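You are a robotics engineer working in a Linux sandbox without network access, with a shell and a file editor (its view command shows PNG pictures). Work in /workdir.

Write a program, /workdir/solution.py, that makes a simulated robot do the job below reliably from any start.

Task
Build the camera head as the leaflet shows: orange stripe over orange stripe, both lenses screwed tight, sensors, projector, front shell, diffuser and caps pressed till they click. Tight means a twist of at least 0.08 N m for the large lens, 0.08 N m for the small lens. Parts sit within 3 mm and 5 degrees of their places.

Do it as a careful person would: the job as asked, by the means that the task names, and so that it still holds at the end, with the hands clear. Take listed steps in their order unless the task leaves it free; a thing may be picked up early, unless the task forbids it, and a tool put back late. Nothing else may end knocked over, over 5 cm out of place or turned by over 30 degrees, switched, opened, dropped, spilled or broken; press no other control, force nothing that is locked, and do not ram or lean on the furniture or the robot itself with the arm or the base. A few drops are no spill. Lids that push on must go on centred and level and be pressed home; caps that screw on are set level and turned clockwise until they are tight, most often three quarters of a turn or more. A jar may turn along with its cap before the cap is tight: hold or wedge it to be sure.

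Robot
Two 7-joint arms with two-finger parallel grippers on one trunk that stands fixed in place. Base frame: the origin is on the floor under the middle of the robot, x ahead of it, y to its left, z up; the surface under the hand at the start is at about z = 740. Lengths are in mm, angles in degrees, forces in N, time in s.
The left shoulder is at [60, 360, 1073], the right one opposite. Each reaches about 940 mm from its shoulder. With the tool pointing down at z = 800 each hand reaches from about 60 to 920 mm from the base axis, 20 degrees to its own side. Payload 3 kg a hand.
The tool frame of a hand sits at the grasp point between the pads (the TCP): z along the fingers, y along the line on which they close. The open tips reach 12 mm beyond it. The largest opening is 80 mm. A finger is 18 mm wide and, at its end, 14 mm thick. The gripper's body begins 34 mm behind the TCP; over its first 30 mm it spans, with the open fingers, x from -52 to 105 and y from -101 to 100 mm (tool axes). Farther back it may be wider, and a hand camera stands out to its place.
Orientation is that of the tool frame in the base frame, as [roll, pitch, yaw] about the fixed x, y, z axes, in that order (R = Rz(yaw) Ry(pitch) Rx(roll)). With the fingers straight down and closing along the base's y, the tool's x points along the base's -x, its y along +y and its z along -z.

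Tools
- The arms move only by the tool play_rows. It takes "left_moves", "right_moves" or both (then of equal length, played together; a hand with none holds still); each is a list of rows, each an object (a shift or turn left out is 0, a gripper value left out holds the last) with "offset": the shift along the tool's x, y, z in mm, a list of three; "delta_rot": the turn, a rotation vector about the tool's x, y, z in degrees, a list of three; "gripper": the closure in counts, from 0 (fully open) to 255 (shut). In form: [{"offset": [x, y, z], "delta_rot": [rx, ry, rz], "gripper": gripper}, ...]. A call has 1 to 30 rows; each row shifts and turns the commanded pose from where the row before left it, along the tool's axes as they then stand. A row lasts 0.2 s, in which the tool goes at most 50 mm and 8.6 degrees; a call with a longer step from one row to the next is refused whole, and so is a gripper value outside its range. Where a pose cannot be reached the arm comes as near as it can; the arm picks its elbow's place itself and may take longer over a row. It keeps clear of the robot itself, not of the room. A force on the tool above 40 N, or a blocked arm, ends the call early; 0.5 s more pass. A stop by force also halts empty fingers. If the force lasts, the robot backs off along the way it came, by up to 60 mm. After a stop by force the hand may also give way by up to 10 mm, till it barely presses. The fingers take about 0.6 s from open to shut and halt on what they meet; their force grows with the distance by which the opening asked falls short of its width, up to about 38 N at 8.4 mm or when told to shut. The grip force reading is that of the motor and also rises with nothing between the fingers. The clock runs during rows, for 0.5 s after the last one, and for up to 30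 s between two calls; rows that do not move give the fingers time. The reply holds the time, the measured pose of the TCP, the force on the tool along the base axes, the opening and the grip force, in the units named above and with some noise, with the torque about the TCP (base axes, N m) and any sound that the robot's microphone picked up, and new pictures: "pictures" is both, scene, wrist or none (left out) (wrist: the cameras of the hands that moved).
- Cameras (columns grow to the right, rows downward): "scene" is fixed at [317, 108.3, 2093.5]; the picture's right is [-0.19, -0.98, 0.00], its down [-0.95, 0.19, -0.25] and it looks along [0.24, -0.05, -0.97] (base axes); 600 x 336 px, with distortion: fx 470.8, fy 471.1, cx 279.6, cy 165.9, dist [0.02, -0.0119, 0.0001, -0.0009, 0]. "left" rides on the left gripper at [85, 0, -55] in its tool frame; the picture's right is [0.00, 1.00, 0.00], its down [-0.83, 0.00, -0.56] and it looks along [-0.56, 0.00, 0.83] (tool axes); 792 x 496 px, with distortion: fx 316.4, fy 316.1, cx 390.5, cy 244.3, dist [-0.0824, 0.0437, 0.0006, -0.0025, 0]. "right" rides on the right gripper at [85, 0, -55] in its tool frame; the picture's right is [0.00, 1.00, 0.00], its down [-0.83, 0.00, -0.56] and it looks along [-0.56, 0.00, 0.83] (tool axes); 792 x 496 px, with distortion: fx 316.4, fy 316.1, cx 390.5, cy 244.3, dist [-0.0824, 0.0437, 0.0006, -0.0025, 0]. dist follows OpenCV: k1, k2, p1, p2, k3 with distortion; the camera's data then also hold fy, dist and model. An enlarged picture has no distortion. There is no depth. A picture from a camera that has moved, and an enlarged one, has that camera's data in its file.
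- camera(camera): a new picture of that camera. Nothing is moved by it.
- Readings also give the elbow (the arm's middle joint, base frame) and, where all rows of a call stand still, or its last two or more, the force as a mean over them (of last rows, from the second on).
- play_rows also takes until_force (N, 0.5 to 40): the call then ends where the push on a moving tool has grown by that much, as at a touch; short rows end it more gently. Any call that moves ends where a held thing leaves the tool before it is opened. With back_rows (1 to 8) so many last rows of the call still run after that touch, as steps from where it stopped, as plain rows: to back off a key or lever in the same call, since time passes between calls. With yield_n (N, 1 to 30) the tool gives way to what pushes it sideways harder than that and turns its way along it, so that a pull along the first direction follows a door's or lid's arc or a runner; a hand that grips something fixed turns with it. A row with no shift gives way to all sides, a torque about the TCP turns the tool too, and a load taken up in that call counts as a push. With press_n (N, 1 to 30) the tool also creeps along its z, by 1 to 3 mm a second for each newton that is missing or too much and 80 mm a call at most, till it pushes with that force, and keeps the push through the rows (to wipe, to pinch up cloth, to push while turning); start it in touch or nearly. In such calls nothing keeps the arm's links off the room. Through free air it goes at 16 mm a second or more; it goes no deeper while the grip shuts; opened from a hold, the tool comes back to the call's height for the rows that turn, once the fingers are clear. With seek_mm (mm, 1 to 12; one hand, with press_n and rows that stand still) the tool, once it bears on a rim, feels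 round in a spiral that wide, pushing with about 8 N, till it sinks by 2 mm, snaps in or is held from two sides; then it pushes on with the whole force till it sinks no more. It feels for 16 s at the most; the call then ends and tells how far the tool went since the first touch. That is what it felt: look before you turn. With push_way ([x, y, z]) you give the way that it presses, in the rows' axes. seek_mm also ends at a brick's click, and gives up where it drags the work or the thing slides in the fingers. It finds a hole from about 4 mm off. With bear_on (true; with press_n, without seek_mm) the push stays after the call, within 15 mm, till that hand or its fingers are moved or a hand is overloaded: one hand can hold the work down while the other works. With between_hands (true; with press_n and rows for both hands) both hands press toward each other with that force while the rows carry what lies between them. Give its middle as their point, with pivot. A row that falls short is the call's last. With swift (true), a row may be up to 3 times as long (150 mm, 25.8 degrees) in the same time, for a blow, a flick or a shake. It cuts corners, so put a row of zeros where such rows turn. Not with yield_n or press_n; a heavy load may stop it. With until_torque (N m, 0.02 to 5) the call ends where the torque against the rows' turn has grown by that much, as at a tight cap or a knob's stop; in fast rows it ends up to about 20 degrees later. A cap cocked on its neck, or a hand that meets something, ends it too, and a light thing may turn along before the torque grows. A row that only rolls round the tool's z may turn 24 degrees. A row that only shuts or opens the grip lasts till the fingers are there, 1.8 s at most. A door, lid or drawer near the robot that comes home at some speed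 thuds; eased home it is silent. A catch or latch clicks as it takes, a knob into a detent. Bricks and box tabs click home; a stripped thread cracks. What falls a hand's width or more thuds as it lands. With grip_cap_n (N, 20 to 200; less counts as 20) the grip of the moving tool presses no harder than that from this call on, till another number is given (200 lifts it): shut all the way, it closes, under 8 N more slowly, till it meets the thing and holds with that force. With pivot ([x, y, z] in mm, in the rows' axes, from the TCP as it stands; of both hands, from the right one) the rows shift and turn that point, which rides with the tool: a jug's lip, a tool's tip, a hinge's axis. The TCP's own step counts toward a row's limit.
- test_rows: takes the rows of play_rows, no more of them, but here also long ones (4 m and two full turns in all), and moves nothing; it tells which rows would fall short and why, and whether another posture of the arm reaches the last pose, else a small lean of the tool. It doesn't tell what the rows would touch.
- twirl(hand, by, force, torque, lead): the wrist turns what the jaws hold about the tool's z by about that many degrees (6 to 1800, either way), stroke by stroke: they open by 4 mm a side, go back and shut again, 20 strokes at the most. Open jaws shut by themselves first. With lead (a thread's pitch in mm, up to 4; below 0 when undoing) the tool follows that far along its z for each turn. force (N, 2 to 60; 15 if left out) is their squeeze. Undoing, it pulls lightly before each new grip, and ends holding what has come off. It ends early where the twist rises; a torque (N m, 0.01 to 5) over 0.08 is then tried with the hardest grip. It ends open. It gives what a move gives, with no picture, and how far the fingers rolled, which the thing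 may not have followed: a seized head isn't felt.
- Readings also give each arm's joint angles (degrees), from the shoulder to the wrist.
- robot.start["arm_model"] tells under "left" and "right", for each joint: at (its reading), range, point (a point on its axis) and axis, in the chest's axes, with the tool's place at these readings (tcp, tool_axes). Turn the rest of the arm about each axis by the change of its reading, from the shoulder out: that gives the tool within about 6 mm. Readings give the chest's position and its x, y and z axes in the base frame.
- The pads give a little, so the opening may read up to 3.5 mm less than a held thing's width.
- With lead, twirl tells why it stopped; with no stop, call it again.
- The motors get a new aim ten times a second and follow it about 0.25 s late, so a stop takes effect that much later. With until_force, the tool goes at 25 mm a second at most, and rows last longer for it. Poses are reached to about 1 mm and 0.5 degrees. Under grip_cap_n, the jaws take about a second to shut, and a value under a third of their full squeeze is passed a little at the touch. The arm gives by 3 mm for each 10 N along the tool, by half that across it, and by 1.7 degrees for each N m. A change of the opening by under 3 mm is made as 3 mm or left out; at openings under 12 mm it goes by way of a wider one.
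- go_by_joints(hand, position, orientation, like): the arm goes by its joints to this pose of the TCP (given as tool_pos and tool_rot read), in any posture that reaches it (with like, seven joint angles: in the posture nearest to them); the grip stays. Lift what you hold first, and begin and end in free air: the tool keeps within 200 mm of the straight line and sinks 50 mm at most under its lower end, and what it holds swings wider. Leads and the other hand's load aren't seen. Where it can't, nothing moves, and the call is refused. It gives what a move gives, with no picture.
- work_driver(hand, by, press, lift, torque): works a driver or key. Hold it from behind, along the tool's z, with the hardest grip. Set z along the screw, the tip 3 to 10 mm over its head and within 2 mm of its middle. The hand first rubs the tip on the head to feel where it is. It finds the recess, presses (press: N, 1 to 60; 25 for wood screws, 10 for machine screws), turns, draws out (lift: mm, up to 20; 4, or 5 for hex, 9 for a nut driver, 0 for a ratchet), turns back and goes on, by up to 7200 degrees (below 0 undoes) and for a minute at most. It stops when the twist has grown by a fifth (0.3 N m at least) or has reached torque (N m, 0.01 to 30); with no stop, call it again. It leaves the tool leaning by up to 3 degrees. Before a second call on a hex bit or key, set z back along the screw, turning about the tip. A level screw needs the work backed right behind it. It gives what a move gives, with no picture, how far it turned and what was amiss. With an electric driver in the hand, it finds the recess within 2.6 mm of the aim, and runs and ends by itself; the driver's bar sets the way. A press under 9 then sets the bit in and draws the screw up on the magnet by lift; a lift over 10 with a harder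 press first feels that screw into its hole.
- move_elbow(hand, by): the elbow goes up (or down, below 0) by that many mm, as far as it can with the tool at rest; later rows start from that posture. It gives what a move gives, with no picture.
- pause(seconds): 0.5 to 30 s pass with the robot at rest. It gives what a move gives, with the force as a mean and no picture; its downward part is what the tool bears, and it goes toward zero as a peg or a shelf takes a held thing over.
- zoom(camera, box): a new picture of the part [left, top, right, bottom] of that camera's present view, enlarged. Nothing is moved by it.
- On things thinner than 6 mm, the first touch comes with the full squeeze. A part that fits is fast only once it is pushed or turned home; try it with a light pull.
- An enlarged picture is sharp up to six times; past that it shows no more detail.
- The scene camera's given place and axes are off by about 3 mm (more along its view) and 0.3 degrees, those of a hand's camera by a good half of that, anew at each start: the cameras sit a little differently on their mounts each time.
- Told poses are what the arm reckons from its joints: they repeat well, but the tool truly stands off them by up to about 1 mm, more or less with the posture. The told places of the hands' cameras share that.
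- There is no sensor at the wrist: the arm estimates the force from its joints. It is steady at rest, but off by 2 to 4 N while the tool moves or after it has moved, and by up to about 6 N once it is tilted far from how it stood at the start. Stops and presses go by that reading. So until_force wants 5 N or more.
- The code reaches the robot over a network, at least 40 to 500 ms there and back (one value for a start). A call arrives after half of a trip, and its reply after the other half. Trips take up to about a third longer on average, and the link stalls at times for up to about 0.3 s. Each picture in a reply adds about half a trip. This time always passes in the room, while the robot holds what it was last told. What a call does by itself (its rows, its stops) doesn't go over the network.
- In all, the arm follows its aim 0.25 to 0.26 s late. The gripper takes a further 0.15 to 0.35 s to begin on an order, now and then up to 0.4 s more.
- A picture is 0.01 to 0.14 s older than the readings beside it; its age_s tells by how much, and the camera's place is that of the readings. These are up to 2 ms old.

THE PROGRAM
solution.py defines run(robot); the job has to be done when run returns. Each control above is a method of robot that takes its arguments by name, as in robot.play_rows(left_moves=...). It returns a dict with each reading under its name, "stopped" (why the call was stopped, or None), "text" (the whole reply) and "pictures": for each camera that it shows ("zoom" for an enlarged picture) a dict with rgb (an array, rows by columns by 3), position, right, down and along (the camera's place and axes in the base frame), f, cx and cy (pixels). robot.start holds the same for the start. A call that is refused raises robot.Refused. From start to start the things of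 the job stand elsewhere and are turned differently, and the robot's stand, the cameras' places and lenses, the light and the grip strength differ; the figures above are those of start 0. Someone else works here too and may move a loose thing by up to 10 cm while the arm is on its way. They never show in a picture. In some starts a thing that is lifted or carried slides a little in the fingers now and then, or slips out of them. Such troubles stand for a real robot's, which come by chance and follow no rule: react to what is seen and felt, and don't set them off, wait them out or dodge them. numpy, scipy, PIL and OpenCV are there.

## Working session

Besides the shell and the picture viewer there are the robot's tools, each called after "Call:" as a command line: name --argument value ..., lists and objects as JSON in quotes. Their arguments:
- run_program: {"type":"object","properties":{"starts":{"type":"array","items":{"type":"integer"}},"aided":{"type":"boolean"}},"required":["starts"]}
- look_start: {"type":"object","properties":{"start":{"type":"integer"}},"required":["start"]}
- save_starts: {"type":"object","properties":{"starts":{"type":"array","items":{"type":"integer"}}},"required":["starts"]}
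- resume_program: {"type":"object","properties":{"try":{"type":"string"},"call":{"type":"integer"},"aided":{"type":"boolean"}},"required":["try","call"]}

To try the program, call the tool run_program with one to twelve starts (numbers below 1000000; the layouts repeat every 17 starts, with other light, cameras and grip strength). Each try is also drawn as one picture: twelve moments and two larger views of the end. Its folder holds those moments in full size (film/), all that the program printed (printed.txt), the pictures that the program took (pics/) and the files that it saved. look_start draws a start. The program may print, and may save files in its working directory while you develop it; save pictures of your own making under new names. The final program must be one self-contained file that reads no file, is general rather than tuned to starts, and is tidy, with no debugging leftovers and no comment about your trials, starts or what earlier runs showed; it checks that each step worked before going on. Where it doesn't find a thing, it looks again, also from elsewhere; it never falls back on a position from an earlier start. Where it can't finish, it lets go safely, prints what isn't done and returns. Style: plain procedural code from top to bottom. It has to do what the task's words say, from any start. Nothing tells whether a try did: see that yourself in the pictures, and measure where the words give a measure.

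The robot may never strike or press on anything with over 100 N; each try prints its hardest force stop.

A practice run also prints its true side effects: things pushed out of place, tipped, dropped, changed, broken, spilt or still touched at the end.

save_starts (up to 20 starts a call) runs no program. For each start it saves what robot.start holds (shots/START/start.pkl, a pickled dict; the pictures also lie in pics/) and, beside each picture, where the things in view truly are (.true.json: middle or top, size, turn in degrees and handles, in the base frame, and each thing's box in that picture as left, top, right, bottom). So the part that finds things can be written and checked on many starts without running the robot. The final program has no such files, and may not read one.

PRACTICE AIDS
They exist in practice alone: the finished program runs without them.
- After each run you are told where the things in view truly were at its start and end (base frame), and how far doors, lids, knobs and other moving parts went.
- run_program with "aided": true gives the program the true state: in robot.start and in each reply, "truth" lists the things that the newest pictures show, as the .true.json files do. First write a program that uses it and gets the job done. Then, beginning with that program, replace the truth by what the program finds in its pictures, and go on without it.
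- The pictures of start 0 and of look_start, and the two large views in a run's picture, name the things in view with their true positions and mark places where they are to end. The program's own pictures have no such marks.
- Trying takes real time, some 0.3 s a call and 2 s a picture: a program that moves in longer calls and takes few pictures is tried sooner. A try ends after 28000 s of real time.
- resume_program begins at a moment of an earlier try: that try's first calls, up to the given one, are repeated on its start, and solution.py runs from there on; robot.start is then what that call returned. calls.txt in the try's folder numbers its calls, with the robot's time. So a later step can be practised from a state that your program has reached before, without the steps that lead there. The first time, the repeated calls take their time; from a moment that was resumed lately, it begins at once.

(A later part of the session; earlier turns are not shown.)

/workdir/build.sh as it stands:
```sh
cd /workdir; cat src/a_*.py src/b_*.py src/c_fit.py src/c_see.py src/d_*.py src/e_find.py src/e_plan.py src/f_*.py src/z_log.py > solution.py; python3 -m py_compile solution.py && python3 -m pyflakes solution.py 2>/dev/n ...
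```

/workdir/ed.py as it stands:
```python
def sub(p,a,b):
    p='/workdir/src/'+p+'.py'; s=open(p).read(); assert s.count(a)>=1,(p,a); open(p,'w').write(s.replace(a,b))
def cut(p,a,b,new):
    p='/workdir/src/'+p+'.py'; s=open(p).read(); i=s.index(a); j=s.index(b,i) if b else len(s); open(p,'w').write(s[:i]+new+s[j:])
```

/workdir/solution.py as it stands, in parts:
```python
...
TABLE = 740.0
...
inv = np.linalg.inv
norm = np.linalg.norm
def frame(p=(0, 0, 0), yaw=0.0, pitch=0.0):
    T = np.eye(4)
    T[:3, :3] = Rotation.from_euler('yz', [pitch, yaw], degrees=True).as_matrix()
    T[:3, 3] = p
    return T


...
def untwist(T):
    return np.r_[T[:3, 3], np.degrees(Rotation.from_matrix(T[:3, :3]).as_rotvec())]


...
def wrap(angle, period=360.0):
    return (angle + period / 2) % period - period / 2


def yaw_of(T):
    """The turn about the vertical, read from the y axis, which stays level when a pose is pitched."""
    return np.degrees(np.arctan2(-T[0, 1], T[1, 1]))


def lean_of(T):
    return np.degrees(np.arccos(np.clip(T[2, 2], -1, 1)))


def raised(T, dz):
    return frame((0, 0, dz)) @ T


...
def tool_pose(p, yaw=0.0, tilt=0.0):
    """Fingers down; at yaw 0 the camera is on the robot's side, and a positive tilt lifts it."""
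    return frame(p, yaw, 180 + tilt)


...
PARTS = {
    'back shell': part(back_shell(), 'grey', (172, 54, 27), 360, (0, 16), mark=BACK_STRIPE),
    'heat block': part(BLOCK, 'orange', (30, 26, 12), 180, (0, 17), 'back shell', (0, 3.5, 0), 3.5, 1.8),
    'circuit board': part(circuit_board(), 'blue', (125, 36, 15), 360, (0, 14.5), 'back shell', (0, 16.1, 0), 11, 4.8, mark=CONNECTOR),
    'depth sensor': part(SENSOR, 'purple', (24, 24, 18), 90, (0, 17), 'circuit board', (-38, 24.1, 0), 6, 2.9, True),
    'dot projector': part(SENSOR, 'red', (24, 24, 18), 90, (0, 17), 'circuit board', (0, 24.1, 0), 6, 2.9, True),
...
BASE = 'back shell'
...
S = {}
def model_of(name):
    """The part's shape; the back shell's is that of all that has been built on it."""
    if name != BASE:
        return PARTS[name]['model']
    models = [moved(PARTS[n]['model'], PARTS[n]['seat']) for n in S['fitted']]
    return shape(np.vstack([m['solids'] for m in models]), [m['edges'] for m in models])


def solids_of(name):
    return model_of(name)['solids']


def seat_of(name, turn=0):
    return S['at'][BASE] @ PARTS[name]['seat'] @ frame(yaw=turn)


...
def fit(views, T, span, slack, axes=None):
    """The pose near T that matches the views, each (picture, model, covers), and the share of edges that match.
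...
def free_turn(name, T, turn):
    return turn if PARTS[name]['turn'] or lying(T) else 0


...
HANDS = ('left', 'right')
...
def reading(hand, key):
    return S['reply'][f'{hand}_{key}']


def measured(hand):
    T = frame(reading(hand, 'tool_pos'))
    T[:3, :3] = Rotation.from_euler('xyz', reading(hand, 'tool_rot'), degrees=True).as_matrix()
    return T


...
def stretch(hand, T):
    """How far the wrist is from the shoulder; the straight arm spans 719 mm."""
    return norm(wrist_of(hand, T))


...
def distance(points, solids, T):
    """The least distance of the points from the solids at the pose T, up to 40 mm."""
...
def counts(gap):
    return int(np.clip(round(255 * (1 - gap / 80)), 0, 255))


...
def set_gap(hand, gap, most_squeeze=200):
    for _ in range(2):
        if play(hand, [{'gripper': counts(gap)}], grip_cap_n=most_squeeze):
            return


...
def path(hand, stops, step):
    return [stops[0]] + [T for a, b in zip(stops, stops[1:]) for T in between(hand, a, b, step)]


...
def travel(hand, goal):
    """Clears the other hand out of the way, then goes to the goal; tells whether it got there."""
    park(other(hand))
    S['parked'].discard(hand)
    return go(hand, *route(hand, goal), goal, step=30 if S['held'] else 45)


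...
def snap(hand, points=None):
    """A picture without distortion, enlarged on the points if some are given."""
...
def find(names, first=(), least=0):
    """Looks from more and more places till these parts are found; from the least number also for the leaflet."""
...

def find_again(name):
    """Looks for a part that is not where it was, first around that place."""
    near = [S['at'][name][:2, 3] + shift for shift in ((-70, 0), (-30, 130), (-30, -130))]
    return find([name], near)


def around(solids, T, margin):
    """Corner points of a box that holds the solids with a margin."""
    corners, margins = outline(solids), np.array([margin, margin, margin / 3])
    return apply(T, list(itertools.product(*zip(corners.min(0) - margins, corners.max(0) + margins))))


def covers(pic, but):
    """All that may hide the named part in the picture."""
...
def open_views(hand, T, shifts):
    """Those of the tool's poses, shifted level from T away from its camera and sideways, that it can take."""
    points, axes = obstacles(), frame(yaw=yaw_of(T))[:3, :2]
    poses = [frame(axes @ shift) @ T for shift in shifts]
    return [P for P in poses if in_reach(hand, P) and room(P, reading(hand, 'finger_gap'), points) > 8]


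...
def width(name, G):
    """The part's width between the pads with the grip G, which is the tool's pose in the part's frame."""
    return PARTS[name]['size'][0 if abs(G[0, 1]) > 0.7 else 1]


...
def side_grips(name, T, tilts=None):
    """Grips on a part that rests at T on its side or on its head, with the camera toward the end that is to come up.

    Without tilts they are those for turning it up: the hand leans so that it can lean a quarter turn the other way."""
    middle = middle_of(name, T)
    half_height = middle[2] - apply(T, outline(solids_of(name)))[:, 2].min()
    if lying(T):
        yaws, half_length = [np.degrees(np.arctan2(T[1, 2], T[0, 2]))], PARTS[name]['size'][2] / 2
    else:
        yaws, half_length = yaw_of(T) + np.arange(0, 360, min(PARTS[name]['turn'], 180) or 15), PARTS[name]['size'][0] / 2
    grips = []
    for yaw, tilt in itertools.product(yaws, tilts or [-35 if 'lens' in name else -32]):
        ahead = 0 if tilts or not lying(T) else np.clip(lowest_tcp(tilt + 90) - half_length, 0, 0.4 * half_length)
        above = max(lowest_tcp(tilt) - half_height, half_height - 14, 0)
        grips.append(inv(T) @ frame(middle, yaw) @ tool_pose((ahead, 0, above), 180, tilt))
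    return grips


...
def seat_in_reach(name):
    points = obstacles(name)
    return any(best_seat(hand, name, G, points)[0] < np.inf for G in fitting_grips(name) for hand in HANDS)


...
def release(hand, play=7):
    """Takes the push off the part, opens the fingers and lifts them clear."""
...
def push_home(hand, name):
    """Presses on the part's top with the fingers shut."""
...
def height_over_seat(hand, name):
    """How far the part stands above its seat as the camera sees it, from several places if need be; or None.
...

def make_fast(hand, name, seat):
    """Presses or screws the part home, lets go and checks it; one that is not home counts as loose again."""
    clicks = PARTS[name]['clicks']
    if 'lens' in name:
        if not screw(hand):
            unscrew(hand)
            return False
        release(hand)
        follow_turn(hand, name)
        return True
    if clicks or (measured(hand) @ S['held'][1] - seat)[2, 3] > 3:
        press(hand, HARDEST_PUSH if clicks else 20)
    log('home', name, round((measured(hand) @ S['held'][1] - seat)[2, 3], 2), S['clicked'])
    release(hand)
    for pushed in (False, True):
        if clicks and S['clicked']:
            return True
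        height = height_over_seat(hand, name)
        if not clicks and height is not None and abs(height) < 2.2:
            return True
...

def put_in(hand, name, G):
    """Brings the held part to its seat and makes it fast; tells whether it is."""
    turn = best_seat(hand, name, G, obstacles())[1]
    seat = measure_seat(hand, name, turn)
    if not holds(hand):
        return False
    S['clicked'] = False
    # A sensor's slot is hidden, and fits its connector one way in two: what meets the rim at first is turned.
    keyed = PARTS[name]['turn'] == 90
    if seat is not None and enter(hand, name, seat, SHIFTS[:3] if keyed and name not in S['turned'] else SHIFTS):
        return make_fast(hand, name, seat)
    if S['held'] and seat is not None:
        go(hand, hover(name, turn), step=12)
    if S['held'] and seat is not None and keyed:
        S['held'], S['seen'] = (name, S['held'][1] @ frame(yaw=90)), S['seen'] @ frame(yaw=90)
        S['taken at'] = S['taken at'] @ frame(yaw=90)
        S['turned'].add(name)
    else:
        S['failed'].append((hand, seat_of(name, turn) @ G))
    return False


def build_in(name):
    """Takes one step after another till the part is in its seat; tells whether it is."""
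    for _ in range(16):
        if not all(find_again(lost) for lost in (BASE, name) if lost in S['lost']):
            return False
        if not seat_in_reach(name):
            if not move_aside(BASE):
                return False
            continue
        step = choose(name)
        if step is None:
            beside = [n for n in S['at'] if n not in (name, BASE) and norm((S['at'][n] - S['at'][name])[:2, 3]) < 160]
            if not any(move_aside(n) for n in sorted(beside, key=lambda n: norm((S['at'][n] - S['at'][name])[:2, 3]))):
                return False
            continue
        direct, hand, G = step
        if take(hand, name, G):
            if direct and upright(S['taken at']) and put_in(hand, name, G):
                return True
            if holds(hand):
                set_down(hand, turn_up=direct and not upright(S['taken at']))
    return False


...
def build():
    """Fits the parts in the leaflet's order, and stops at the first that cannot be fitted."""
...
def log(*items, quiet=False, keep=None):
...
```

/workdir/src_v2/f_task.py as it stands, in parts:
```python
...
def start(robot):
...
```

```bash
cd /workdir && cat > e2.py <<'EOF'
from ed import *
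sub('e_plan',"return PARTS[name]['size'][0 if abs(G[0, 1]) > 0.7 else 1]","return PARTS[name]['size'][np.abs(G[:3, 1]).argmax()]")
sub('e_plan','''    """Grips on a part that rests at T on its side or on its head, with the camera toward the end that is to come up.

    Without tilts they are those for turning it up: the hand leans so that it can lean a quarter turn the other way."""''',
'''    """Grips on a part that rests at T on its side or on its head.

    Without tilts they are those for turning it up: the camera is toward the end that is to come up, and the hand
    leans so that it can lean a quarter turn the other way."""''')
sub('e_plan',"yaws, half_length = [np.degrees(np.arctan2(T[1, 2], T[0, 2]))], PARTS[name]['size'][2] / 2",
"yaws = np.degrees(np.arctan2(T[1, 2], T[0, 2])) + np.arange(0, 360, 90 if tilts else 360)\n        half_length = PARTS[name]['size'][2] / 2")
sub('e_find','''def find_again(name):
    """Looks for a part that is not where it was, first around that place."""
    near = [S['at'][name][:2, 3] + shift for shift in ((-70, 0), (-30, 130), (-30, -130))]
    return find([name], near)
''','''def close_views(corners):
    """Close pictures of what lies within these corners, from two sides."""
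    above = np.r_[corners[:, :2].mean(0), TABLE + 150]
    for hand in sorted(HANDS, key=lambda h: stretch(h, tool_pose(above)) + 100 * (h in S['parked'])):
        set_gap(hand, 0)
        looks = open_views(hand, tool_pose(above, 0, 12), [(45, 55), (45, -55), (0, 55), (0, -55), (-40, 55), (-40, -55)])
        pics = [snap(hand, corners) for look in looks[:2] if travel(hand, look)]
        if len(pics) == 2:
            return pics
    return []


def find_on_assembly(name):
    """Looks for a dropped part in and around its seat; tells whether it is there."""
    pics = close_views(around(solids_of(BASE), S['at'][BASE], 35))
    if not pics:
        return False
    for pic in pics:
        log('on assembly', name, keep=pic)
    views = [(pic, model_of(name), covers(pic, name)) for pic in pics]
    fits = []
    for z, lean, yaw in itertools.product((0, PARTS[name]['rim']), (0, 1, 2, 3, 4), (0,)):
        T = seat_of(name) @ frame((0, 0, z), 90 * lean, 10 * (lean > 0)) @ frame(yaw=-90 * lean)
        T = fit(views[:1], T, (5, 5, 0, 0, 0, free_turn(name, T, 6)), (6, 6, 3, 8, 8, 6))[0]
        ray = frame(T[:3, 3])
        ray[:3, :3] = Rotation.align_vectors([pics[0]['T'][:3, 3] - T[:3, 3]], [Z])[0].as_matrix()
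        fits.append(fit(views[::-1], T, (0, 0, 8, 0, 0, 0), (2, 2, 8, 8, 8, 8), ray))
    T, matched = max(fits, key=lambda f: f[1])
    log('near seat', name, round(matched, 2), untwist(inv(seat_of(name)) @ T).round(1))
    if matched < 0.62:
        return False
    S['at'][name] = T
    S['lost'].discard(name)
    return True


def find_again(name):
    """Looks for a part that is not where it was, first around that place."""
    T = S['at'][name]
    near = [T[:2, 3] + shift for shift in ((-70, 0), (-30, 130), (-30, -130))]
    over = name != BASE and distance(T[None, :3, 3], solids_of(BASE), S['at'][BASE]) < 35
    return over and find_on_assembly(name) or find([name], near)
''')
cut('f_task','''    release(hand)
    for pushed in (False, True):''','''def put_in(''','''    release(hand)
    return see_home(hand, name)


''')
sub('f_task','''def make_fast(hand, name, seat):''','''def see_home(hand, name):
    """Checks that the part in its seat is home, and pushes it if it stands high; one that isn't counts as loose again."""
    clicks = PARTS[name]['clicks']
    for pushed in (False, True):
        if clicks and S['clicked']:
            return True
        height = height_over_seat(hand, name)
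        if not clicks and height is not None and abs(height) < 2.2:
            return True
        if pushed or not clicks and (height or 0) <= 0:
            break
        log('PUSH HOME')
        push_home(hand, name)
    log('NOT HOME', name, height)
    S['at'][name] = raised(seat_of(name), height or 0)
    if height is None:
        S['lost'] |= {BASE, name}
    return False


def make_fast(hand, name, seat):''')
sub('f_task','"""Presses or screws the part home, lets go and checks it; one that is not home counts as loose again."""','"""Presses or screws the part home and lets go; tells whether it is home."""')
sub('f_task','''        if not seat_in_reach(name):''','''        if in_seat(name):
            S['clicked'] = False
            hand = next(h for h in HANDS if h not in S['parked'])
            if travel(hand, tool_pose(seat_of(name)[:3, 3] + 90 * Z, yaw_of(S['aim'][hand]))) and see_home(hand, name):
                S['at'].pop(name)
                return True
        if not seat_in_reach(name):''')
sub('f_task','''def build_in(name):''','''def in_seat(name):
    """Whether the part has fallen into its seat, and needs a push at most."""
    off = inv(seat_of(name)) @ S['at'][name]
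    turn = wrap(yaw_of(off), PARTS[name]['turn'] or 1)
    return 'lens' not in name and norm(off[:2, 3]) < 2.5 and off[2, 3] < PARTS[name]['entered'] + 1 and max(lean_of(off), abs(turn)) < 5


def build_in(name):''')
EOF
python3 e2.py
cat > src/y_drop.py <<'EOF'


_move = move
DROPS = {}


def move(hand, *targets, step=40.0, **options):
    if 'rng' not in DROPS:
        DROPS['rng'] = rng = np.random.default_rng(int(abs(S['robot'].start['left_tool_pos'][0] * 10 + S['robot'].start['right_tool_pos'][1] * 1000)) + SEED)
        names = list(PARTS)[1:]
        first = rng.integers(0, 11)
        for n in names[first:]:
            if rng.random() < RATE or n == names[first]:
                DROPS[n] = KINDS[rng.integers(len(KINDS))]
        log('planned', {k: v for k, v in DROPS.items() if k != 'rng'})
    name = S['held'] and S['held'][0]
    if name in DROPS and name == S['step']:
        d, h = DROPS[name]
        poses = path(hand, [S['aim'][hand], *targets], min(step, 8))
        for k, P in enumerate(poses[1:], 1):
            e = (P @ S['held'][1] - seat_of(name))[:3, 3]
            if norm(e[:2]) < d and e[2] < h + PARTS[name]['rim']:
                del DROPS[name]
                _move(hand, *[P for P in poses[1:k + 1:max(1, int(step // 8))]], P, step=step)
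                log('INJECT', name, (inv(seat_of(name)) @ P @ S['held'][1])[:3, 3].round())
                S['robot'].play_rows(**{f'{hand}_moves': [{'gripper': counts(reading(hand, 'finger_gap') + 5)}, {}, {}]})
                S['reply'] = S['robot'].play_rows(**{f'{hand}_moves': [{'gripper': 255}]})
                S['aim'][hand] = measured(hand)
                S['reply']['stopped'] = 'the held thing left the tool; the commanded pose is now the measured one'
                return False
    return _move(hand, *targets, step=step, **options)


SEED, RATE = 0, 0.7
KINDS = [(60, 300), (45, 300), (30, 300), (12, 300), (3, 300), (3, 10)]
EOF
cat > build_drop.sh <<'EOF'
cd /workdir; sh build.sh; cat src/y_drop.py >> solution.py; python3 -m py_compile solution.py
EOF
sh build_drop.sh
```

```text
(no output)
```

Call:
run_program --starts '[167,1051,1028,1061,1034,1026,1063,1001,1002,1003,1004,1005]'

```text
start 167: the program ran to its end; ended at 798 s after 548 calls; force stops 1, the hardest at 49 N; side effects: none; picture: runs/038_start167/film.png
truly, at the start (base frame, mm): camera back shell middle [655.0, -23.0, 753.0], turned 84.0 degrees; copper heat block middle [616.0, 119.0, 746.0], turned 60.0 degrees; circuit board middle [520.0, -196.0, 747.0], turned 108.0 degrees; end bumper middle [691.0, -210.0, 762.0], turned -166.0 degrees; end bumper middle [495.0, 24.0, 762.0], turned -146.0 degrees; depth sensor middle [760.0, 38.0, 749.0], turned -65.0 degrees; dot projector middle [683.0, 109.0, 749.0], turned -101.0 degrees; colour sensor middle [614.0, 201.0, 749.0], turned 79.0 degrees; camera front shell middle [507.0, -375.0, 758.0], turned -121.0 degrees; large lens middle [600.0, -192.0, 758.0], turned -112.0 degrees; large lens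 cap middle [752.0, -217.0, 746.0], turned -70.0 degrees; small lens middle [620.0, -262.0, 755.0], turned -58.0 degrees; small lens cap middle [783.0, -349.0, 746.0], turned -73.0 degrees; projector diffuser middle [599.0, -384.0, 747.0], turned 54.0 degrees
truly, at the end (base frame, mm): camera back shell middle [656.0, -23.0, 753.0], turned 84.0 degrees; copper heat block middle [656.0, -23.0, 750.0], turned 84.0 degrees; circuit board middle [656.0, -23.0, 763.0], turned 84.0 degrees; end bumper middle [500.0, -20.0, 762.0], turned -166.0 degrees; end bumper middle [648.0, -45.0, 812.0], turned -98.0 degrees; depth sensor middle [652.0, -61.0, 773.0], turned -96.0 degrees; dot projector middle [656.0, -23.0, 773.0], turned -96.0 degrees; colour sensor middle [660.0, 15.0, 773.0], turned 84.0 degrees; camera front shell middle [656.0, -23.0, 772.0], turned 84.0 degrees; large lens middle [559.0, 60.0, 758.0], turned -112.0 degrees; large lens cap middle [752.0, -217.0, 746.0], turned -70.0 degrees; small lens middle [620.0, -262.0, 755.0], turned -58.0 degrees; small lens cap middle [783.0, -349.0, 746.0], turned -73.0 degrees; projector diffuser middle [599.0, -384.0, 747.0], turned 54.0 degrees
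Not fitted: first bumper, second bumper, small lens, large lens, diffuser, large cap, small cap

start 1051: the program ran to its end; ended at 926 s after 455 calls; force stops 0; side effects: none; picture: runs/038_start1051/film.png
truly, at the start (base frame, mm): camera back shell middle [655.0, -22.0, 753.0], turned 84.0 degrees; copper heat block middle [616.0, 119.0, 746.0], turned 60.0 degrees; circuit board middle [520.0, -196.0, 747.0], turned 108.0 degrees; end bumper middle [691.0, -210.0, 762.0], turned -166.0 degrees; end bumper middle [495.0, 24.0, 762.0], turned -146.0 degrees; depth sensor middle [760.0, 38.0, 749.0], turned -65.0 degrees; dot projector middle [683.0, 110.0, 749.0], turned -101.0 degrees; colour sensor middle [614.0, 201.0, 749.0], turned 79.0 degrees; camera front shell middle [507.0, -375.0, 758.0], turned -121.0 degrees; large lens middle [600.0, -191.0, 758.0], turned -112.0 degrees; large lens cap middle [752.0, -217.0, 746.0], turned -69.0 degrees; small lens middle [620.0, -262.0, 755.0], turned -58.0 degrees; small lens cap middle [783.0, -349.0, 746.0], turned -73.0 degrees; projector diffuser middle [599.0, -384.0, 747.0], turned 54.0 degrees
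truly, at the end (base frame, mm): camera back shell middle [652.0, -24.0, 753.0], turned 81.0 degrees; copper heat block middle [652.0, -25.0, 750.0], turned -99.0 degrees; circuit board middle [651.0, -24.0, 763.0], turned 81.0 degrees; end bumper middle [640.0, -102.0, 765.0], turned -99.0 degrees; end bumper middle [664.0, 53.0, 765.0], turned 81.0 degrees; depth sensor middle [645.0, -62.0, 773.0], turned 81.0 degrees; dot projector middle [651.0, -24.0, 773.0], turned -99.0 degrees; colour sensor middle [657.0, 13.0, 773.0], turned 81.0 degrees; camera front shell middle [652.0, -24.0, 772.0], turned 81.0 degrees; large lens middle [646.0, -62.0, 802.0], turned -16.0 degrees; large lens cap middle [818.0, 48.0, 746.0], turned 154.0 degrees; small lens middle [658.0, 13.0, 799.0], turned -36.0 degrees; small lens cap middle [783.0, -349.0, 746.0], turned -73.0 degrees; projector diffuser middle [652.0, -24.0, 794.0], turned -180.0 degrees
Not fitted: large cap, small cap

start 1028: the program ran to its end; ended at 932 s after 388 calls; force stops 0; side effects: none; picture: runs/038_start1028/film.png
truly, at the start (base frame, mm): camera back shell middle [596.0, 39.0, 753.0], turned 40.0 degrees; copper heat block middle [382.0, 126.0, 746.0], turned -35.0 degrees; circuit board middle [576.0, 203.0, 747.0], turned 41.0 degrees; end bumper middle [750.0, -97.0, 762.0], turned -63.0 degrees; end bumper middle [608.0, 312.0, 762.0], turned -77.0 degrees; depth sensor middle [750.0, 54.0, 749.0], turned -116.0 degrees; dot projector middle [692.0, 193.0, 749.0], turned -56.0 degrees; colour sensor middle [729.0, 320.0, 749.0], turned -105.0 degrees; camera front shell middle [475.0, -236.0, 758.0], turned -71.0 degrees; large lens middle [587.0, -89.0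, 758.0], turned -100.0 degrees; large lens cap middle [694.0, -162.0, 746.0], turned -90.0 degrees; small lens middle [645.0, -169.0, 755.0], turned -99.0 degrees; small lens cap middle [714.0, -215.0, 746.0], turned -158.0 degrees; projector diffuser middle [565.0, -261.0, 747.0], turned -119.0 degrees
truly, at the end (base frame, mm): camera back shell middle [599.0, 27.0, 753.0], turned 28.0 degrees; circuit board middle [598.0, 27.0, 763.0], turned 28.0 degrees; end bumper middle [530.0, -10.0, 765.0], turned -152.0 degrees; end bumper middle [668.0, 64.0, 765.0], turned 28.0 degrees; depth sensor middle [565.0, 9.0, 773.0], turned -152.0 degrees; dot projector middle [598.0, 27.0, 773.0], turned 28.0 degrees; colour sensor middle [632.0, 45.0, 773.0], turned -152.0 degrees; camera front shell middle [599.0, 27.0, 772.0], turned 28.0 degrees; large lens middle [565.0, 9.0, 802.0], turned -128.0 degrees; large lens cap middle [694.0, -162.0, 746.0], turned -90.0 degrees; small lens middle [632.0, 45.0, 799.0], turned -114.0 degrees; small lens cap middle [714.0, -215.0, 746.0], turned -158.0 degrees; projector diffuser middle [627.0, -13.0, 749.0], turned -91.0 degrees
Not fitted: diffuser, large cap, small cap

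start 1061: the program ran to its end; ended at 804 s after 409 calls; force stops 3, the hardest at 52 N; side effects: none; picture: runs/038_start1061/film.png
truly, at the start (base frame, mm): camera back shell middle [609.0, -130.0, 753.0], turned -66.0 degrees; copper heat block middle [666.0, 56.0, 746.0], turned -99.0 degrees; circuit board middle [453.0, 214.0, 747.0], turned 29.0 degrees; end bumper middle [668.0, 177.0, 762.0], turned 4.0 degrees; end bumper middle [606.0, 325.0, 762.0], turned -108.0 degrees; depth sensor middle [763.0, -57.0, 749.0], turned -11.0 degrees; dot projector middle [860.0, 82.0, 749.0], turned 48.0 degrees; colour sensor middle [821.0, 235.0, 749.0], turned -81.0 degrees; camera front shell middle [575.0, -341.0, 758.0], turned -98.0 degrees; large lens middle [731.0, -199.0, 758.0], turned -53.0 degrees; large lens cap middle [777.0, -116.0, 746.0], turned -80.0 degrees; small lens middle [678.0, -301.0, 755.0], turned -74.0 degrees; small lens cap middle [749.0, -259.0, 746.0], turned -120.0 degrees; projector diffuser middle [743.0, -406.0, 747.0], turned -17.0 degrees
truly, at the end (base frame, mm): camera back shell middle [609.0, -130.0, 753.0], turned -66.0 degrees; copper heat block middle [609.0, -130.0, 750.0], turned -66.0 degrees; circuit board middle [609.0, -130.0, 763.0], turned -66.0 degrees; end bumper middle [585.0, -82.0, 812.0], turned 114.0 degrees; end bumper middle [606.0, 325.0, 762.0], turned -108.0 degrees; depth sensor middle [593.0, -95.0, 773.0], turned 114.0 degrees; dot projector middle [609.0, -130.0, 773.0], turned -66.0 degrees; colour sensor middle [625.0, -164.0, 773.0], turned -66.0 degrees; camera front shell middle [609.0, -130.0, 772.0], turned -66.0 degrees; large lens middle [731.0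, -199.0, 758.0], turned -53.0 degrees; large lens cap middle [777.0, -116.0, 746.0], turned -80.0 degrees; small lens middle [678.0, -301.0, 755.0], turned -74.0 degrees; small lens cap middle [749.0, -259.0, 746.0], turned -120.0 degrees; projector diffuser middle [743.0, -406.0, 747.0], turned -17.0 degrees
Not fitted: first bumper, second bumper, small lens, large lens, diffuser, large cap, small cap

start 1034: the program ran to its end; ended at 478 s after 353 calls; force stops 0; side effects: none; picture: runs/038_start1034/film.png
truly, at the start (base frame, mm): camera back shell middle [655.0, -22.0, 753.0], turned 84.0 degrees; copper heat block middle [616.0, 119.0, 746.0], turned 60.0 degrees; circuit board middle [520.0, -196.0, 747.0], turned 108.0 degrees; end bumper middle [691.0, -210.0, 762.0], turned -166.0 degrees; end bumper middle [495.0, 24.0, 762.0], turned -146.0 degrees; depth sensor middle [760.0, 38.0, 749.0], turned -65.0 degrees; dot projector middle [683.0, 110.0, 749.0], turned -101.0 degrees; colour sensor middle [614.0, 201.0, 749.0], turned 79.0 degrees; camera front shell middle [507.0, -375.0, 758.0], turned -121.0 degrees; large lens middle [600.0, -191.0, 758.0], turned -112.0 degrees; large lens cap middle [752.0, -217.0, 746.0], turned -69.0 degrees; small lens middle [620.0, -262.0, 755.0], turned -58.0 degrees; small lens cap middle [783.0, -349.0, 746.0], turned -73.0 degrees; projector diffuser middle [599.0, -384.0, 747.0], turned 54.0 degrees; leaflet middle [926.0, -44.0, 873.0], turned -96.0 degrees
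truly, at the end (base frame, mm): camera back shell middle [655.0, -22.0, 753.0], turned 84.0 degrees; copper heat block middle [655.0, -22.0, 750.0], turned -96.0 degrees; circuit board middle [655.0, -23.0, 763.0], turned 84.0 degrees; end bumper middle [691.0, -210.0, 762.0], turned -166.0 degrees; end bumper middle [495.0, 24.0, 762.0], turned -146.0 degrees; depth sensor middle [703.0, -39.0, 749.0], turned -125.0 degrees; dot projector middle [560.0, -40.0, 749.0], turned -75.0 degrees; colour sensor middle [614.0, 201.0, 749.0], turned 79.0 degrees; camera front shell middle [507.0, -375.0, 758.0], turned -121.0 degrees; large lens middle [600.0, -191.0, 758.0], turned -112.0 degrees; large lens cap middle [752.0, -217.0, 746.0], turned -69.0 degrees; small lens middle [620.0, -262.0, 755.0], turned -58.0 degrees; small lens cap middle [783.0, -349.0, 746.0], turned -73.0 degrees; projector diffuser middle [599.0, -384.0, 747.0], turned 54.0 degrees
Not fitted: depth sensor, dot projector, colour sensor, front shell, first bumper, second bumper, small lens, large lens, diffuser, large cap, small cap

start 1026: the program ran to its end; ended at 477 s after 338 calls; force stops 0; side effects: none; picture: runs/038_start1026/film.png
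truly, at the start (base frame, mm): camera back shell middle [680.0, -83.0, 753.0], turned -93.0 degrees; copper heat block middle [718.0, 94.0, 746.0], turned 114.0 degrees; circuit board middle [521.0, 11.0, 747.0], turned -29.0 degrees; end bumper middle [600.0, 201.0, 762.0], turned -166.0 degrees; end bumper middle [668.0, 244.0, 762.0], turned 131.0 degrees; depth sensor middle [754.0, -29.0, 749.0], turned -65.0 degrees; dot projector middle [769.0, 197.0, 749.0], turned -51.0 degrees; colour sensor middle [743.0, 249.0, 749.0], turned 6.0 degrees; camera front shell middle [603.0, -297.0, 758.0], turned -119.0 degrees; large lens middle [806.0, -106.0, 758.0], turned -66.0 degrees; large lens cap middle [802.0, -222.0, 746.0], turned 103.0 degrees; small lens middle [740.0, -225.0, 755.0], turned -82.0 degrees; small lens cap middle [769.0, -292.0, 746.0], turned -89.0 degrees; projector diffuser middle [704.0, -317.0, 747.0], turned -78.0 degrees
truly, at the end (base frame, mm): camera back shell middle [680.0, -83.0, 753.0], turned -93.0 degrees; copper heat block middle [681.0, -83.0, 750.0], turned -93.0 degrees; circuit board middle [626.0, -80.0, 747.0], turned -92.0 degrees; end bumper middle [600.0, 201.0, 762.0], turned -166.0 degrees; end bumper middle [668.0, 244.0, 762.0], turned 131.0 degrees; depth sensor middle [540.0, 0.0, 749.0], turned -65.0 degrees; dot projector middle [769.0, 197.0, 749.0], turned -51.0 degrees; colour sensor middle [743.0, 249.0, 749.0], turned 6.0 degrees; camera front shell middle [603.0, -297.0, 758.0], turned -119.0 degrees; large lens middle [806.0, -106.0, 758.0], turned -66.0 degrees; large lens cap middle [802.0, -222.0, 746.0], turned 103.0 degrees; small lens middle [740.0, -225.0, 755.0], turned -82.0 degrees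; small lens cap middle [769.0, -292.0, 746.0], turned -89.0 degrees; projector diffuser middle [704.0, -317.0, 747.0], turned -78.0 degrees
Not fitted: circuit board, depth sensor, dot projector, colour sensor, front shell, first bumper, second bumper, small lens, large lens, diffuser, large cap, small cap

start 1063: the program ran to its end; ended at 1677 s after 985 calls; force stops 0; side effects: none; picture: runs/038_start1063/film.png
truly, at the start (base frame, mm): camera back shell middle [619.0, -57.0, 753.0], turned 83.0 degrees; copper heat block middle [698.0, 52.0, 746.0], turned -152.0 degrees; circuit board middle [643.0, 417.0, 747.0], turned 12.0 degrees; end bumper middle [757.0, 352.0, 762.0], turned -118.0 degrees; end bumper middle [591.0, 65.0, 762.0], turned -81.0 degrees; depth sensor middle [703.0, 115.0, 749.0], turned 129.0 degrees; dot projector middle [843.0, 236.0, 749.0], turned -44.0 degrees; colour sensor middle [893.0, 366.0, 749.0], turned -62.0 degrees; camera front shell middle [490.0, -180.0, 758.0], turned -108.0 degrees; large lens middle [733.0, -39.0, 758.0], turned -74.0 degrees; large lens cap middle [747.0, -113.0, 746.0], turned 39.0 degrees; small lens middle [649.0, -216.0, 752.0], turned 139.0 degrees; small lens cap middle [819.0, -131.0, 746.0], turned -63.0 degrees; projector diffuser middle [623.0, -263.0, 747.0], turned -127.0 degrees
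truly, at the end (base frame, mm): camera back shell middle [620.0, -57.0, 753.0], turned 83.0 degrees; copper heat block middle [620.0, -58.0, 750.0], turned -97.0 degrees; circuit board middle [620.0, -58.0, 763.0], turned 83.0 degrees; end bumper middle [634.0, -82.0, 812.0], turned -101.0 degrees; end bumper middle [591.0, 66.0, 762.0], turned -79.0 degrees; depth sensor middle [616.0, -95.0, 773.0], turned 83.0 degrees; dot projector middle [620.0, -58.0, 773.0], turned 83.0 degrees; colour sensor middle [624.0, -20.0, 773.0], turned -96.0 degrees; camera front shell middle [620.0, -57.0, 772.0], turned 83.0 degrees; large lens middle [733.0, -39.0, 758.0], turned -74.0 degrees; large lens cap middle [747.0, -113.0, 746.0], turned 39.0 degrees; small lens middle [649.0, -216.0, 752.0], turned 139.0 degrees; small lens cap middle [819.0, -131.0, 746.0], turned -63.0 degrees; projector diffuser middle [623.0, -263.0, 747.0], turned -127.0 degrees
Not fitted: first bumper, second bumper, small lens, large lens, diffuser, large cap, small cap

start 1001: the program ran to its end; ended at 286 s after 192 calls; force stops 0; side effects: none; picture: runs/038_start1001/film.png
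truly, at the start (base frame, mm): camera back shell middle [593.0, -28.0, 753.0], turned -86.0 degrees; copper heat block middle [422.0, 153.0, 746.0], turned -37.0 degrees; circuit board middle [597.0, 364.0, 747.0], turned 3.0 degrees; end bumper middle [595.0, 132.0, 762.0], turned 133.0 degrees; end bumper middle [730.0, 4.0, 762.0], turned -156.0 degrees; depth sensor middle [695.0, 88.0, 749.0], turned -61.0 degrees; dot projector middle [621.0, 206.0, 749.0], turned -22.0 degrees; colour sensor middle [725.0, 148.0, 749.0], turned -65.0 degrees; camera front shell middle [540.0, -258.0, 758.0], turned -85.0 degrees; large lens middle [749.0, -100.0, 758.0], turned -53.0 degrees; large lens cap middle [663.0, -161.0, 746.0], turned -29.0 degrees; small lens middle [690.0, -289.0, 755.0], turned -101.0 degrees; small lens cap middle [777.0, -198.0, 746.0], turned 30.0 degrees; projector diffuser middle [643.0, -286.0, 747.0], turned -108.0 degrees; leaflet middle [960.0, -25.0, 873.0], turned -88.0 degrees
truly, at the end (base frame, mm): camera back shell middle [591.0, -29.0, 753.0], turned -86.0 degrees; copper heat block middle [586.0, -29.0, 752.0], turned -176.0 degrees; circuit board middle [597.0, 364.0, 747.0], turned 3.0 degrees; end bumper middle [595.0, 132.0, 762.0], turned 133.0 degrees; end bumper middle [730.0, 4.0, 762.0], turned -156.0 degrees; depth sensor middle [695.0, 88.0, 749.0], turned -61.0 degrees; dot projector middle [621.0, 206.0, 749.0], turned -22.0 degrees; colour sensor middle [725.0, 148.0, 749.0], turned -65.0 degrees; camera front shell middle [540.0, -258.0, 758.0], turned -85.0 degrees; large lens middle [749.0, -100.0, 758.0], turned -53.0 degrees; large lens cap middle [663.0, -161.0, 746.0], turned -29.0 degrees; small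 lens middle [690.0, -289.0, 755.0], turned -101.0 degrees; small lens cap middle [777.0, -198.0, 746.0], turned 30.0 degrees; projector diffuser middle [643.0, -286.0, 747.0], turned -108.0 degrees
Not fitted: heat block, circuit board, depth sensor, dot projector, colour sensor, front shell, first bumper, second bumper, small lens, large lens, diffuser, large cap, small cap

start 1002: the program ran to its end; ended at 1163 s after 708 calls; force stops 0; side effects: none; picture: runs/038_start1002/film.png
truly, at the start (base frame, mm): camera back shell middle [686.0, -34.0, 753.0], turned -179.0 degrees; copper heat block middle [602.0, 314.0, 746.0], turned -161.0 degrees; circuit board middle [584.0, 122.0, 747.0], turned -23.0 degrees; end bumper middle [664.0, 238.0, 762.0], turned -114.0 degrees; end bumper middle [661.0, 309.0, 762.0], turned 167.0 degrees; depth sensor middle [779.0, 116.0, 749.0], turned -62.0 degrees; dot projector middle [831.0, 145.0, 749.0], turned -109.0 degrees; colour sensor middle [749.0, 365.0, 749.0], turned -98.0 degrees; camera front shell middle [492.0, -162.0, 758.0], turned -123.0 degrees; large lens middle [658.0, -104.0, 758.0], turned -93.0 degrees; large lens cap middle [765.0, -152.0, 746.0], turned -13.0 degrees; small lens middle [665.0, -245.0, 755.0], turned -53.0 degrees; small lens cap middle [763.0, -252.0, 746.0], turned -80.0 degrees; projector diffuser middle [688.0, -341.0, 747.0], turned -75.0 degrees; leaflet middle [971.0, 106.0, 873.0], turned -91.0 degrees
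truly, at the end (base frame, mm): camera back shell middle [686.0, -37.0, 753.0], turned -179.0 degrees; copper heat block middle [686.0, -37.0, 750.0], turned -179.0 degrees; circuit board middle [686.0, -37.0, 763.0], turned -180.0 degrees; end bumper middle [764.0, -36.0, 765.0], turned 0.0 degrees; end bumper middle [663.0, -14.0, 812.0], turned 180.0 degrees; depth sensor middle [724.0, -37.0, 773.0], turned 0.0 degrees; dot projector middle [686.0, -37.0, 773.0], turned 0.0 degrees; colour sensor middle [648.0, -38.0, 773.0], turned -180.0 degrees; camera front shell middle [686.0, -37.0, 772.0], turned -180.0 degrees; large lens middle [658.0, -104.0, 758.0], turned -93.0 degrees; large lens cap middle [765.0, -152.0, 746.0], turned -13.0 degrees; small lens middle [665.0, -245.0, 755.0], turned -53.0 degrees; small lens cap middle [763.0, -252.0, 746.0], turned -80.0 degrees; projector diffuser middle [688.0, -341.0, 747.0], turned -75.0 degrees
Not fitted: second bumper, small lens, large lens, diffuser, large cap, small cap

start 1003: the program ran to its end; ended at 413 s after 264 calls; force stops 0; side effects: none; picture: runs/038_start1003/film.png
truly, at the start (base frame, mm): camera back shell middle [718.0, 29.0, 753.0], turned -6.0 degrees; copper heat block middle [474.0, -1.0, 746.0], turned 94.0 degrees; circuit board middle [750.0, 194.0, 747.0], turned 8.0 degrees; end bumper middle [541.0, -40.0, 762.0], turned 106.0 degrees; end bumper middle [564.0, 168.0, 762.0], turned -131.0 degrees; depth sensor middle [720.0, 133.0, 749.0], turned -90.0 degrees; dot projector middle [791.0, 266.0, 749.0], turned 62.0 degrees; colour sensor middle [661.0, 256.0, 749.0], turned 67.0 degrees; camera front shell middle [584.0, -250.0, 758.0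], turned -91.0 degrees; large lens middle [632.0, -63.0, 758.0], turned -105.0 degrees; large lens cap middle [795.0, -126.0, 746.0], turned -75.0 degrees; small lens middle [734.0, -181.0, 752.0], turned 104.0 degrees; small lens cap middle [791.0, -242.0, 746.0], turned 155.0 degrees; projector diffuser middle [731.0, -232.0, 747.0], turned -118.0 degrees
truly, at the end (base frame, mm): camera back shell middle [719.0, 29.0, 753.0], turned -7.0 degrees; copper heat block middle [719.0, 29.0, 750.0], turned -6.0 degrees; circuit board middle [719.0, 29.0, 763.0], turned -6.0 degrees; end bumper middle [541.0, -40.0, 762.0], turned 106.0 degrees; end bumper middle [564.0, 168.0, 762.0], turned -131.0 degrees; depth sensor middle [681.0, 33.0, 773.0], turned -6.0 degrees; dot projector middle [719.0, 29.0, 773.0], turned 174.0 degrees; colour sensor middle [757.0, 25.0, 773.0], turned 174.0 degrees; camera front shell middle [719.0, 29.0, 772.0], turned -6.0 degrees; large lens middle [632.0, -63.0, 758.0], turned -105.0 degrees; large lens cap middle [795.0, -126.0, 746.0], turned -75.0 degrees; small lens middle [734.0, -181.0, 752.0], turned 104.0 degrees; small lens cap middle [791.0, -242.0, 746.0], turned 155.0 degrees; projector diffuser middle [731.0, -232.0, 747.0], turned -118.0 degrees
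Not fitted: front shell, first bumper, second bumper, small lens, large lens, diffuser, large cap, small cap

start 1004: the program ran to its end; ended at 257 s after 165 calls; force stops 0; side effects: none; picture: runs/038_start1004/film.png
truly, at the start (base frame, mm): camera back shell middle [610.0, 49.0, 753.0], turned 5.0 degrees; copper heat block middle [649.0, 180.0, 746.0], turned 25.0 degrees; circuit board middle [426.0, 288.0, 747.0], turned -111.0 degrees; end bumper middle [732.0, 208.0, 762.0], turned 143.0 degrees; end bumper middle [832.0, 350.0, 762.0], turned 54.0 degrees; depth sensor middle [753.0, 56.0, 749.0], turned 150.0 degrees; dot projector middle [671.0, 241.0, 749.0], turned 38.0 degrees; colour sensor middle [627.0, 338.0, 749.0], turned 142.0 degrees; camera front shell middle [523.0, -162.0, 758.0], turned -82.0 degrees; large lens middle [730.0, -1.0, 758.0], turned -91.0 degrees; large lens cap middle [653.0, -36.0, 746.0], turned -98.0 degrees; small lens middle [683.0, -188.0, 755.0], turned -65.0 degrees; small lens cap middle [750.0, -160.0, 746.0], turned -99.0 degrees; projector diffuser middle [736.0, -227.0, 747.0], turned -81.0 degrees; leaflet middle [904.0, 68.0, 873.0], turned -91.0 degrees
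truly, at the end (base frame, mm): camera back shell middle [584.0, 22.0, 753.0], turned 4.0 degrees; copper heat block middle [584.0, 21.0, 750.0], turned 4.0 degrees; circuit board middle [558.0, 23.0, 767.0], turned -25.0 degrees; end bumper middle [732.0, 208.0, 762.0], turned 143.0 degrees; end bumper middle [832.0, 350.0, 762.0], turned 54.0 degrees; depth sensor middle [753.0, 56.0, 749.0], turned 150.0 degrees; dot projector middle [671.0, 241.0, 749.0], turned 38.0 degrees; colour sensor middle [627.0, 338.0, 749.0], turned 142.0 degrees; camera front shell middle [523.0, -162.0, 758.0], turned -82.0 degrees; large lens middle [730.0, -1.0, 758.0], turned -91.0 degrees; large lens cap middle [653.0, -36.0, 746.0], turned -98.0 degrees; small lens middle [683.0, -188.0, 755.0], turned -65.0 degrees; small lens cap middle [750.0, -160.0, 746.0], turned -99.0 degrees; projector diffuser middle [736.0, -227.0, 747.0], turned -81.0 degrees
Not fitted: circuit board, depth sensor, dot projector, colour sensor, front shell, first bumper, second bumper, small lens, large lens, diffuser, large cap, small cap

start 1005: the program ran to its end; ended at 93 s after 49 calls; force stops 0; side effects: none; picture: runs/038_start1005/film.png
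truly, at the start (base frame, mm): camera back shell middle [696.0, -39.0, 753.0], turned 88.0 degrees; copper heat block middle [874.0, 241.0, 746.0], turned -64.0 degrees; circuit board middle [610.0, 172.0, 747.0], turned 3.0 degrees; end bumper middle [766.0, -13.0, 762.0], turned -37.0 degrees; end bumper middle [564.0, -51.0, 762.0], turned 93.0 degrees; depth sensor middle [743.0, 183.0, 749.0], turned -125.0 degrees; dot projector middle [727.0, 93.0, 749.0], turned -117.0 degrees; colour sensor middle [766.0, 237.0, 749.0], turned 111.0 degrees; camera front shell middle [496.0, -268.0, 758.0], turned -82.0 degrees; large lens middle [610.0, -200.0, 758.0], turned -62.0 degrees; large lens cap middle [740.0, -203.0, 746.0], turned -112.0 degrees; small lens middle [679.0, -288.0, 755.0], turned -51.0 degrees; small lens cap middle [797.0, -271.0, 746.0], turned -110.0 degrees; projector diffuser middle [818.0, -202.0, 747.0], turned -120.0 degrees
truly, at the end (base frame, mm): camera back shell middle [696.0, -39.0, 753.0], turned 88.0 degrees; copper heat block middle [934.0, 232.0, 746.0], turned -70.0 degrees; circuit board middle [610.0, 172.0, 747.0], turned 3.0 degrees; end bumper middle [766.0, -13.0, 762.0], turned -37.0 degrees; end bumper middle [564.0, -51.0, 762.0], turned 93.0 degrees; depth sensor middle [743.0, 183.0, 749.0], turned -125.0 degrees; dot projector middle [727.0, 93.0, 749.0], turned -117.0 degrees; colour sensor middle [766.0, 237.0, 749.0], turned 111.0 degrees; camera front shell middle [496.0, -268.0, 758.0], turned -82.0 degrees; large lens middle [610.0, -200.0, 758.0], turned -62.0 degrees; large lens cap middle [740.0, -203.0, 746.0], turned -112.0 degrees; small lens middle [679.0, -288.0, 755.0], turned -51.0 degrees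; small lens cap middle [797.0, -271.0, 746.0], turned -110.0 degrees; projector diffuser middle [818.0, -202.0, 747.0], turned -120.0 degrees
Not fitted: heat block, circuit board, depth sensor, dot projector, colour sensor, front shell, first bumper, second bumper, small lens, large lens, diffuser, large cap, small cap
```

```bash
cd /workdir; for r in 1005; do echo == $r; grep -v -E "^[0-9]+ (found|look)" runs/038_start$r/log.txt | cut -c1-200 | tail -12; grep -E "found heat" runs/038_start$r/log.txt; done; for d in runs/038_*; do echo "== $d"; grep -E "INJECT|near seat|NOT |PUSH|stopped" $d/log.txt | grep -v "left the tool" | cut -c1-130 | awk '{k=$2$3$4$5; if (c[k]++<3) print}' | head -24; done
```

```text
== 1005
0 planned {'front shell': (12, 300), 'small lens': (3, 10), 'large lens': (12, 300), 'diffuser': (45, 300), 'large cap': (3, 10)}
8 calibrated left 0.99 [-2.11 1.23 1.77]
11 calibrated right 1.0 [-1.21 0.31 -1.98]
52 inspect back shell 0.94 (695.0 -39.2 740.0 y87.7) [-1 0.7 -0.2] #11
52 stripe 0.091 #11
52 ===== heat block [1 -32 -17 165 -12 47 -5] [10 53 23 75 -21 57 -142]
52 plan heat block True 70.4 left (90, 22)
68 inspect heat block 0.98 (874.1 240.8 740.0 y116.1) [-0.1 0.2 0.6] #12
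74 at grip False [0.43 -0.79 0.2] #13
74 NOT THERE heat block (874.1 241.0 759.1 y-154.1 lean158) (874.5 240.0 759.7 y-154.0 lean158)
89 plan heat block True inf None None
42 found heat block 0.92 (874.3 241.0 740.0 y115.4) 6
89 found heat block 0.87 (933.5 232.0 740.0 y110.8) 2
== runs/038_start1001
64 INJECT heat block [-58 -8 55]
144 PUSH HOME
156 NOT HOME heat block 3.0748579581612603
189 NOT HOME heat block None
202 near seat heat block 0.52 [2 -7.5 14.5 -18.8 -9.1 -1.5]
== runs/038_start1002
329 INJECT colour sensor [-23 0 51]
469 near seat colour sensor 0.46 [-0.9 5 11.6 5.7 3.7 -0.8]
744 INJECT first bumper [-3 57 80]
857 INJECT second bumper [-55 -24 80]
== runs/038_start1003
319 INJECT front shell [0 0 71]
== runs/038_start1004
71 INJECT heat block [28 51 55]
176 INJECT circuit board [-28 -2 52]
== runs/038_start1005
74 NOT THERE heat block (874.1 241.0 759.1 y-154.1 lean158) (874.5 240.0 759.7 y-154.0 lean158)
== runs/038_start1026
109 INJECT circuit board [0 -55 52]
151 near seat depth sensor 0.43 [1.2 -0.5 6 1.9 10.4 0.9]
== runs/038_start1028
708 INJECT large lens [0 0 62]
721 near seat large lens 0.84 [-0.8 -0.5 4.2 -0.2 0.5 0.1]
906 INJECT diffuser [-7 -41 66]
== runs/038_start1034
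136 INJECT depth sensor [27 -49 39]
== runs/038_start1051
131 NOT THERE depth sensor (759.0 36.8 757.3 y-154.7) (758.9 37.5 757.6 y-155.2)
627 INJECT large lens [0 0 62]
639 near seat large lens 0.67 [-0.2 -0.1 3.7 -0.4 -0.6 0]
846 INJECT large cap [8 0 38]
== runs/038_start1061
569 INJECT first bumper [-24 0 80]
654 stopped stopped in row 17 (right hand): the force on the tool passed its limit at 40 N (the readings are from after the stop);
665 stopped stopped in row 19 (left hand): the force on the tool passed its limit at 40 N (the readings are from after the stop); 
670 stopped stopped in row 2 (left hand): the force on the tool passed its limit at 52 N (the readings are from after the stop); t
697 near seat first bumper 0.56 [3.2 2.1 -4.8 -3.8 -8.8 -0.3]
== runs/038_start1063
259 near seat dot projector 0.47 [-8.4 2.4 -0.6 8.3 2.2 -0.1]
402 INJECT colour sensor [-23 0 51]
415 near seat colour sensor 0.47 [-1.4 2.2 -0.4 4.9 10.9 -5.6]
649 INJECT front shell [0 0 11]
700 INJECT first bumper [-55 17 80]
== runs/038_start167
60 NOT THERE heat block (615.0 119.0 757.9 y150.1) (615.8 119.7 756.5 y150.5)
386 INJECT first bumper [-58 -7 80]
451 stopped stopped in row 2 (right hand): the force on the tool passed its limit at 49 N (the readings are from after the stop); 
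```

```bash
cd /workdir && for r in 1003 1028 1051 1001 1004; do echo "== $r"; tac runs/038_start$r/log.txt | sed '/INJECT/q' | tac | grep -v " look " | cut -c1-140 | head -14; done; ls runs/038_start1003/film
```

```text
== 1003
319 INJECT front shell [0 0 71]
322 DROPPED front shell 0.0 (717.7 30.2 852.9 y174.0) (583.4 -249.3 791.9 y89.6)
== 1028
906 INJECT diffuser [-7 -41 66]
909 DROPPED diffuser 0.0 (612.7 -11.9 871.1 y66.3) (565.6 -261.2 783.8 y90.1)
917 found diffuser 0.7 (626.8 -15.4 740.0 y-0.0) 1
917 plan diffuser True 77.2 right (120, -8)
925 any rest 0.54 0.83 (619.6 -11.7 749.0 y-1.3 lean90)
925 inspect diffuser 0.83 (619.6 -11.7 749.0 y-1.3 lean90) [-7.3 3.7 -1] #100
925 plan diffuser True inf left (180, 58)
== 1051
846 INJECT large cap [8 0 38]
849 DROPPED large cap 0.0 (647.8 -54.2 866.4 y81.0) (752.4 -218.1 779.6 y44.8)
== 1001
64 INJECT heat block [-58 -8 55]
66 DROPPED heat block 0.0 (581.0 27.9 815.5 y18.6) (421.8 153.0 783.4 y53.4)
110 found heat block 0.54 (583.0 67.2 740.0 y1.5) 7
110 plan heat block True 45.1 right (90, 8)
117 any rest 0.61 0.66 (583.8 67.2 740.0 y94.2)
117 inspect heat block 0.61 (582.1 68.5 740.0 y5.6) [-0.9 1.3 4.1] #22
124 at grip True [0.09 -0.32 0.4] #23
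128 gripped 25.4 28.1
128 in hand 0.87 1.0 [-3.94 3.25 -3.9] #24
128 SLID heat block [-3.9 0.1 3.3 0 -3.9 0] True
133 inspect back shell 0.84 (592.9 -28.4 740.0 y-85.6) [0 -0.4 0.1] #25
136 seat 0.89 [0.05 -0.05 0.93 0.01] #26
136 in hand 0.84 0.83 [-0.33 0.35 -0.24] #27
140 touch (0.0, 0.0) -3.34 [0.4 0.2] [0.1 0.4] [0 -1.8 3.1] False
== 1004
176 INJECT circuit board [-28 -2 52]
178 DROPPED circuit board 0.0 (555.3 17.9 823.0 y160.2) (426.6 287.7 780.1 y68.9)
00_0s.png
01_21s.png
02_40s.png
03_67s.png
04_91s.png
05_120s.png
06_142s.png
07_179s.png
08_231s.png
09_286s.png
10_337s.png
11_413s.png
```

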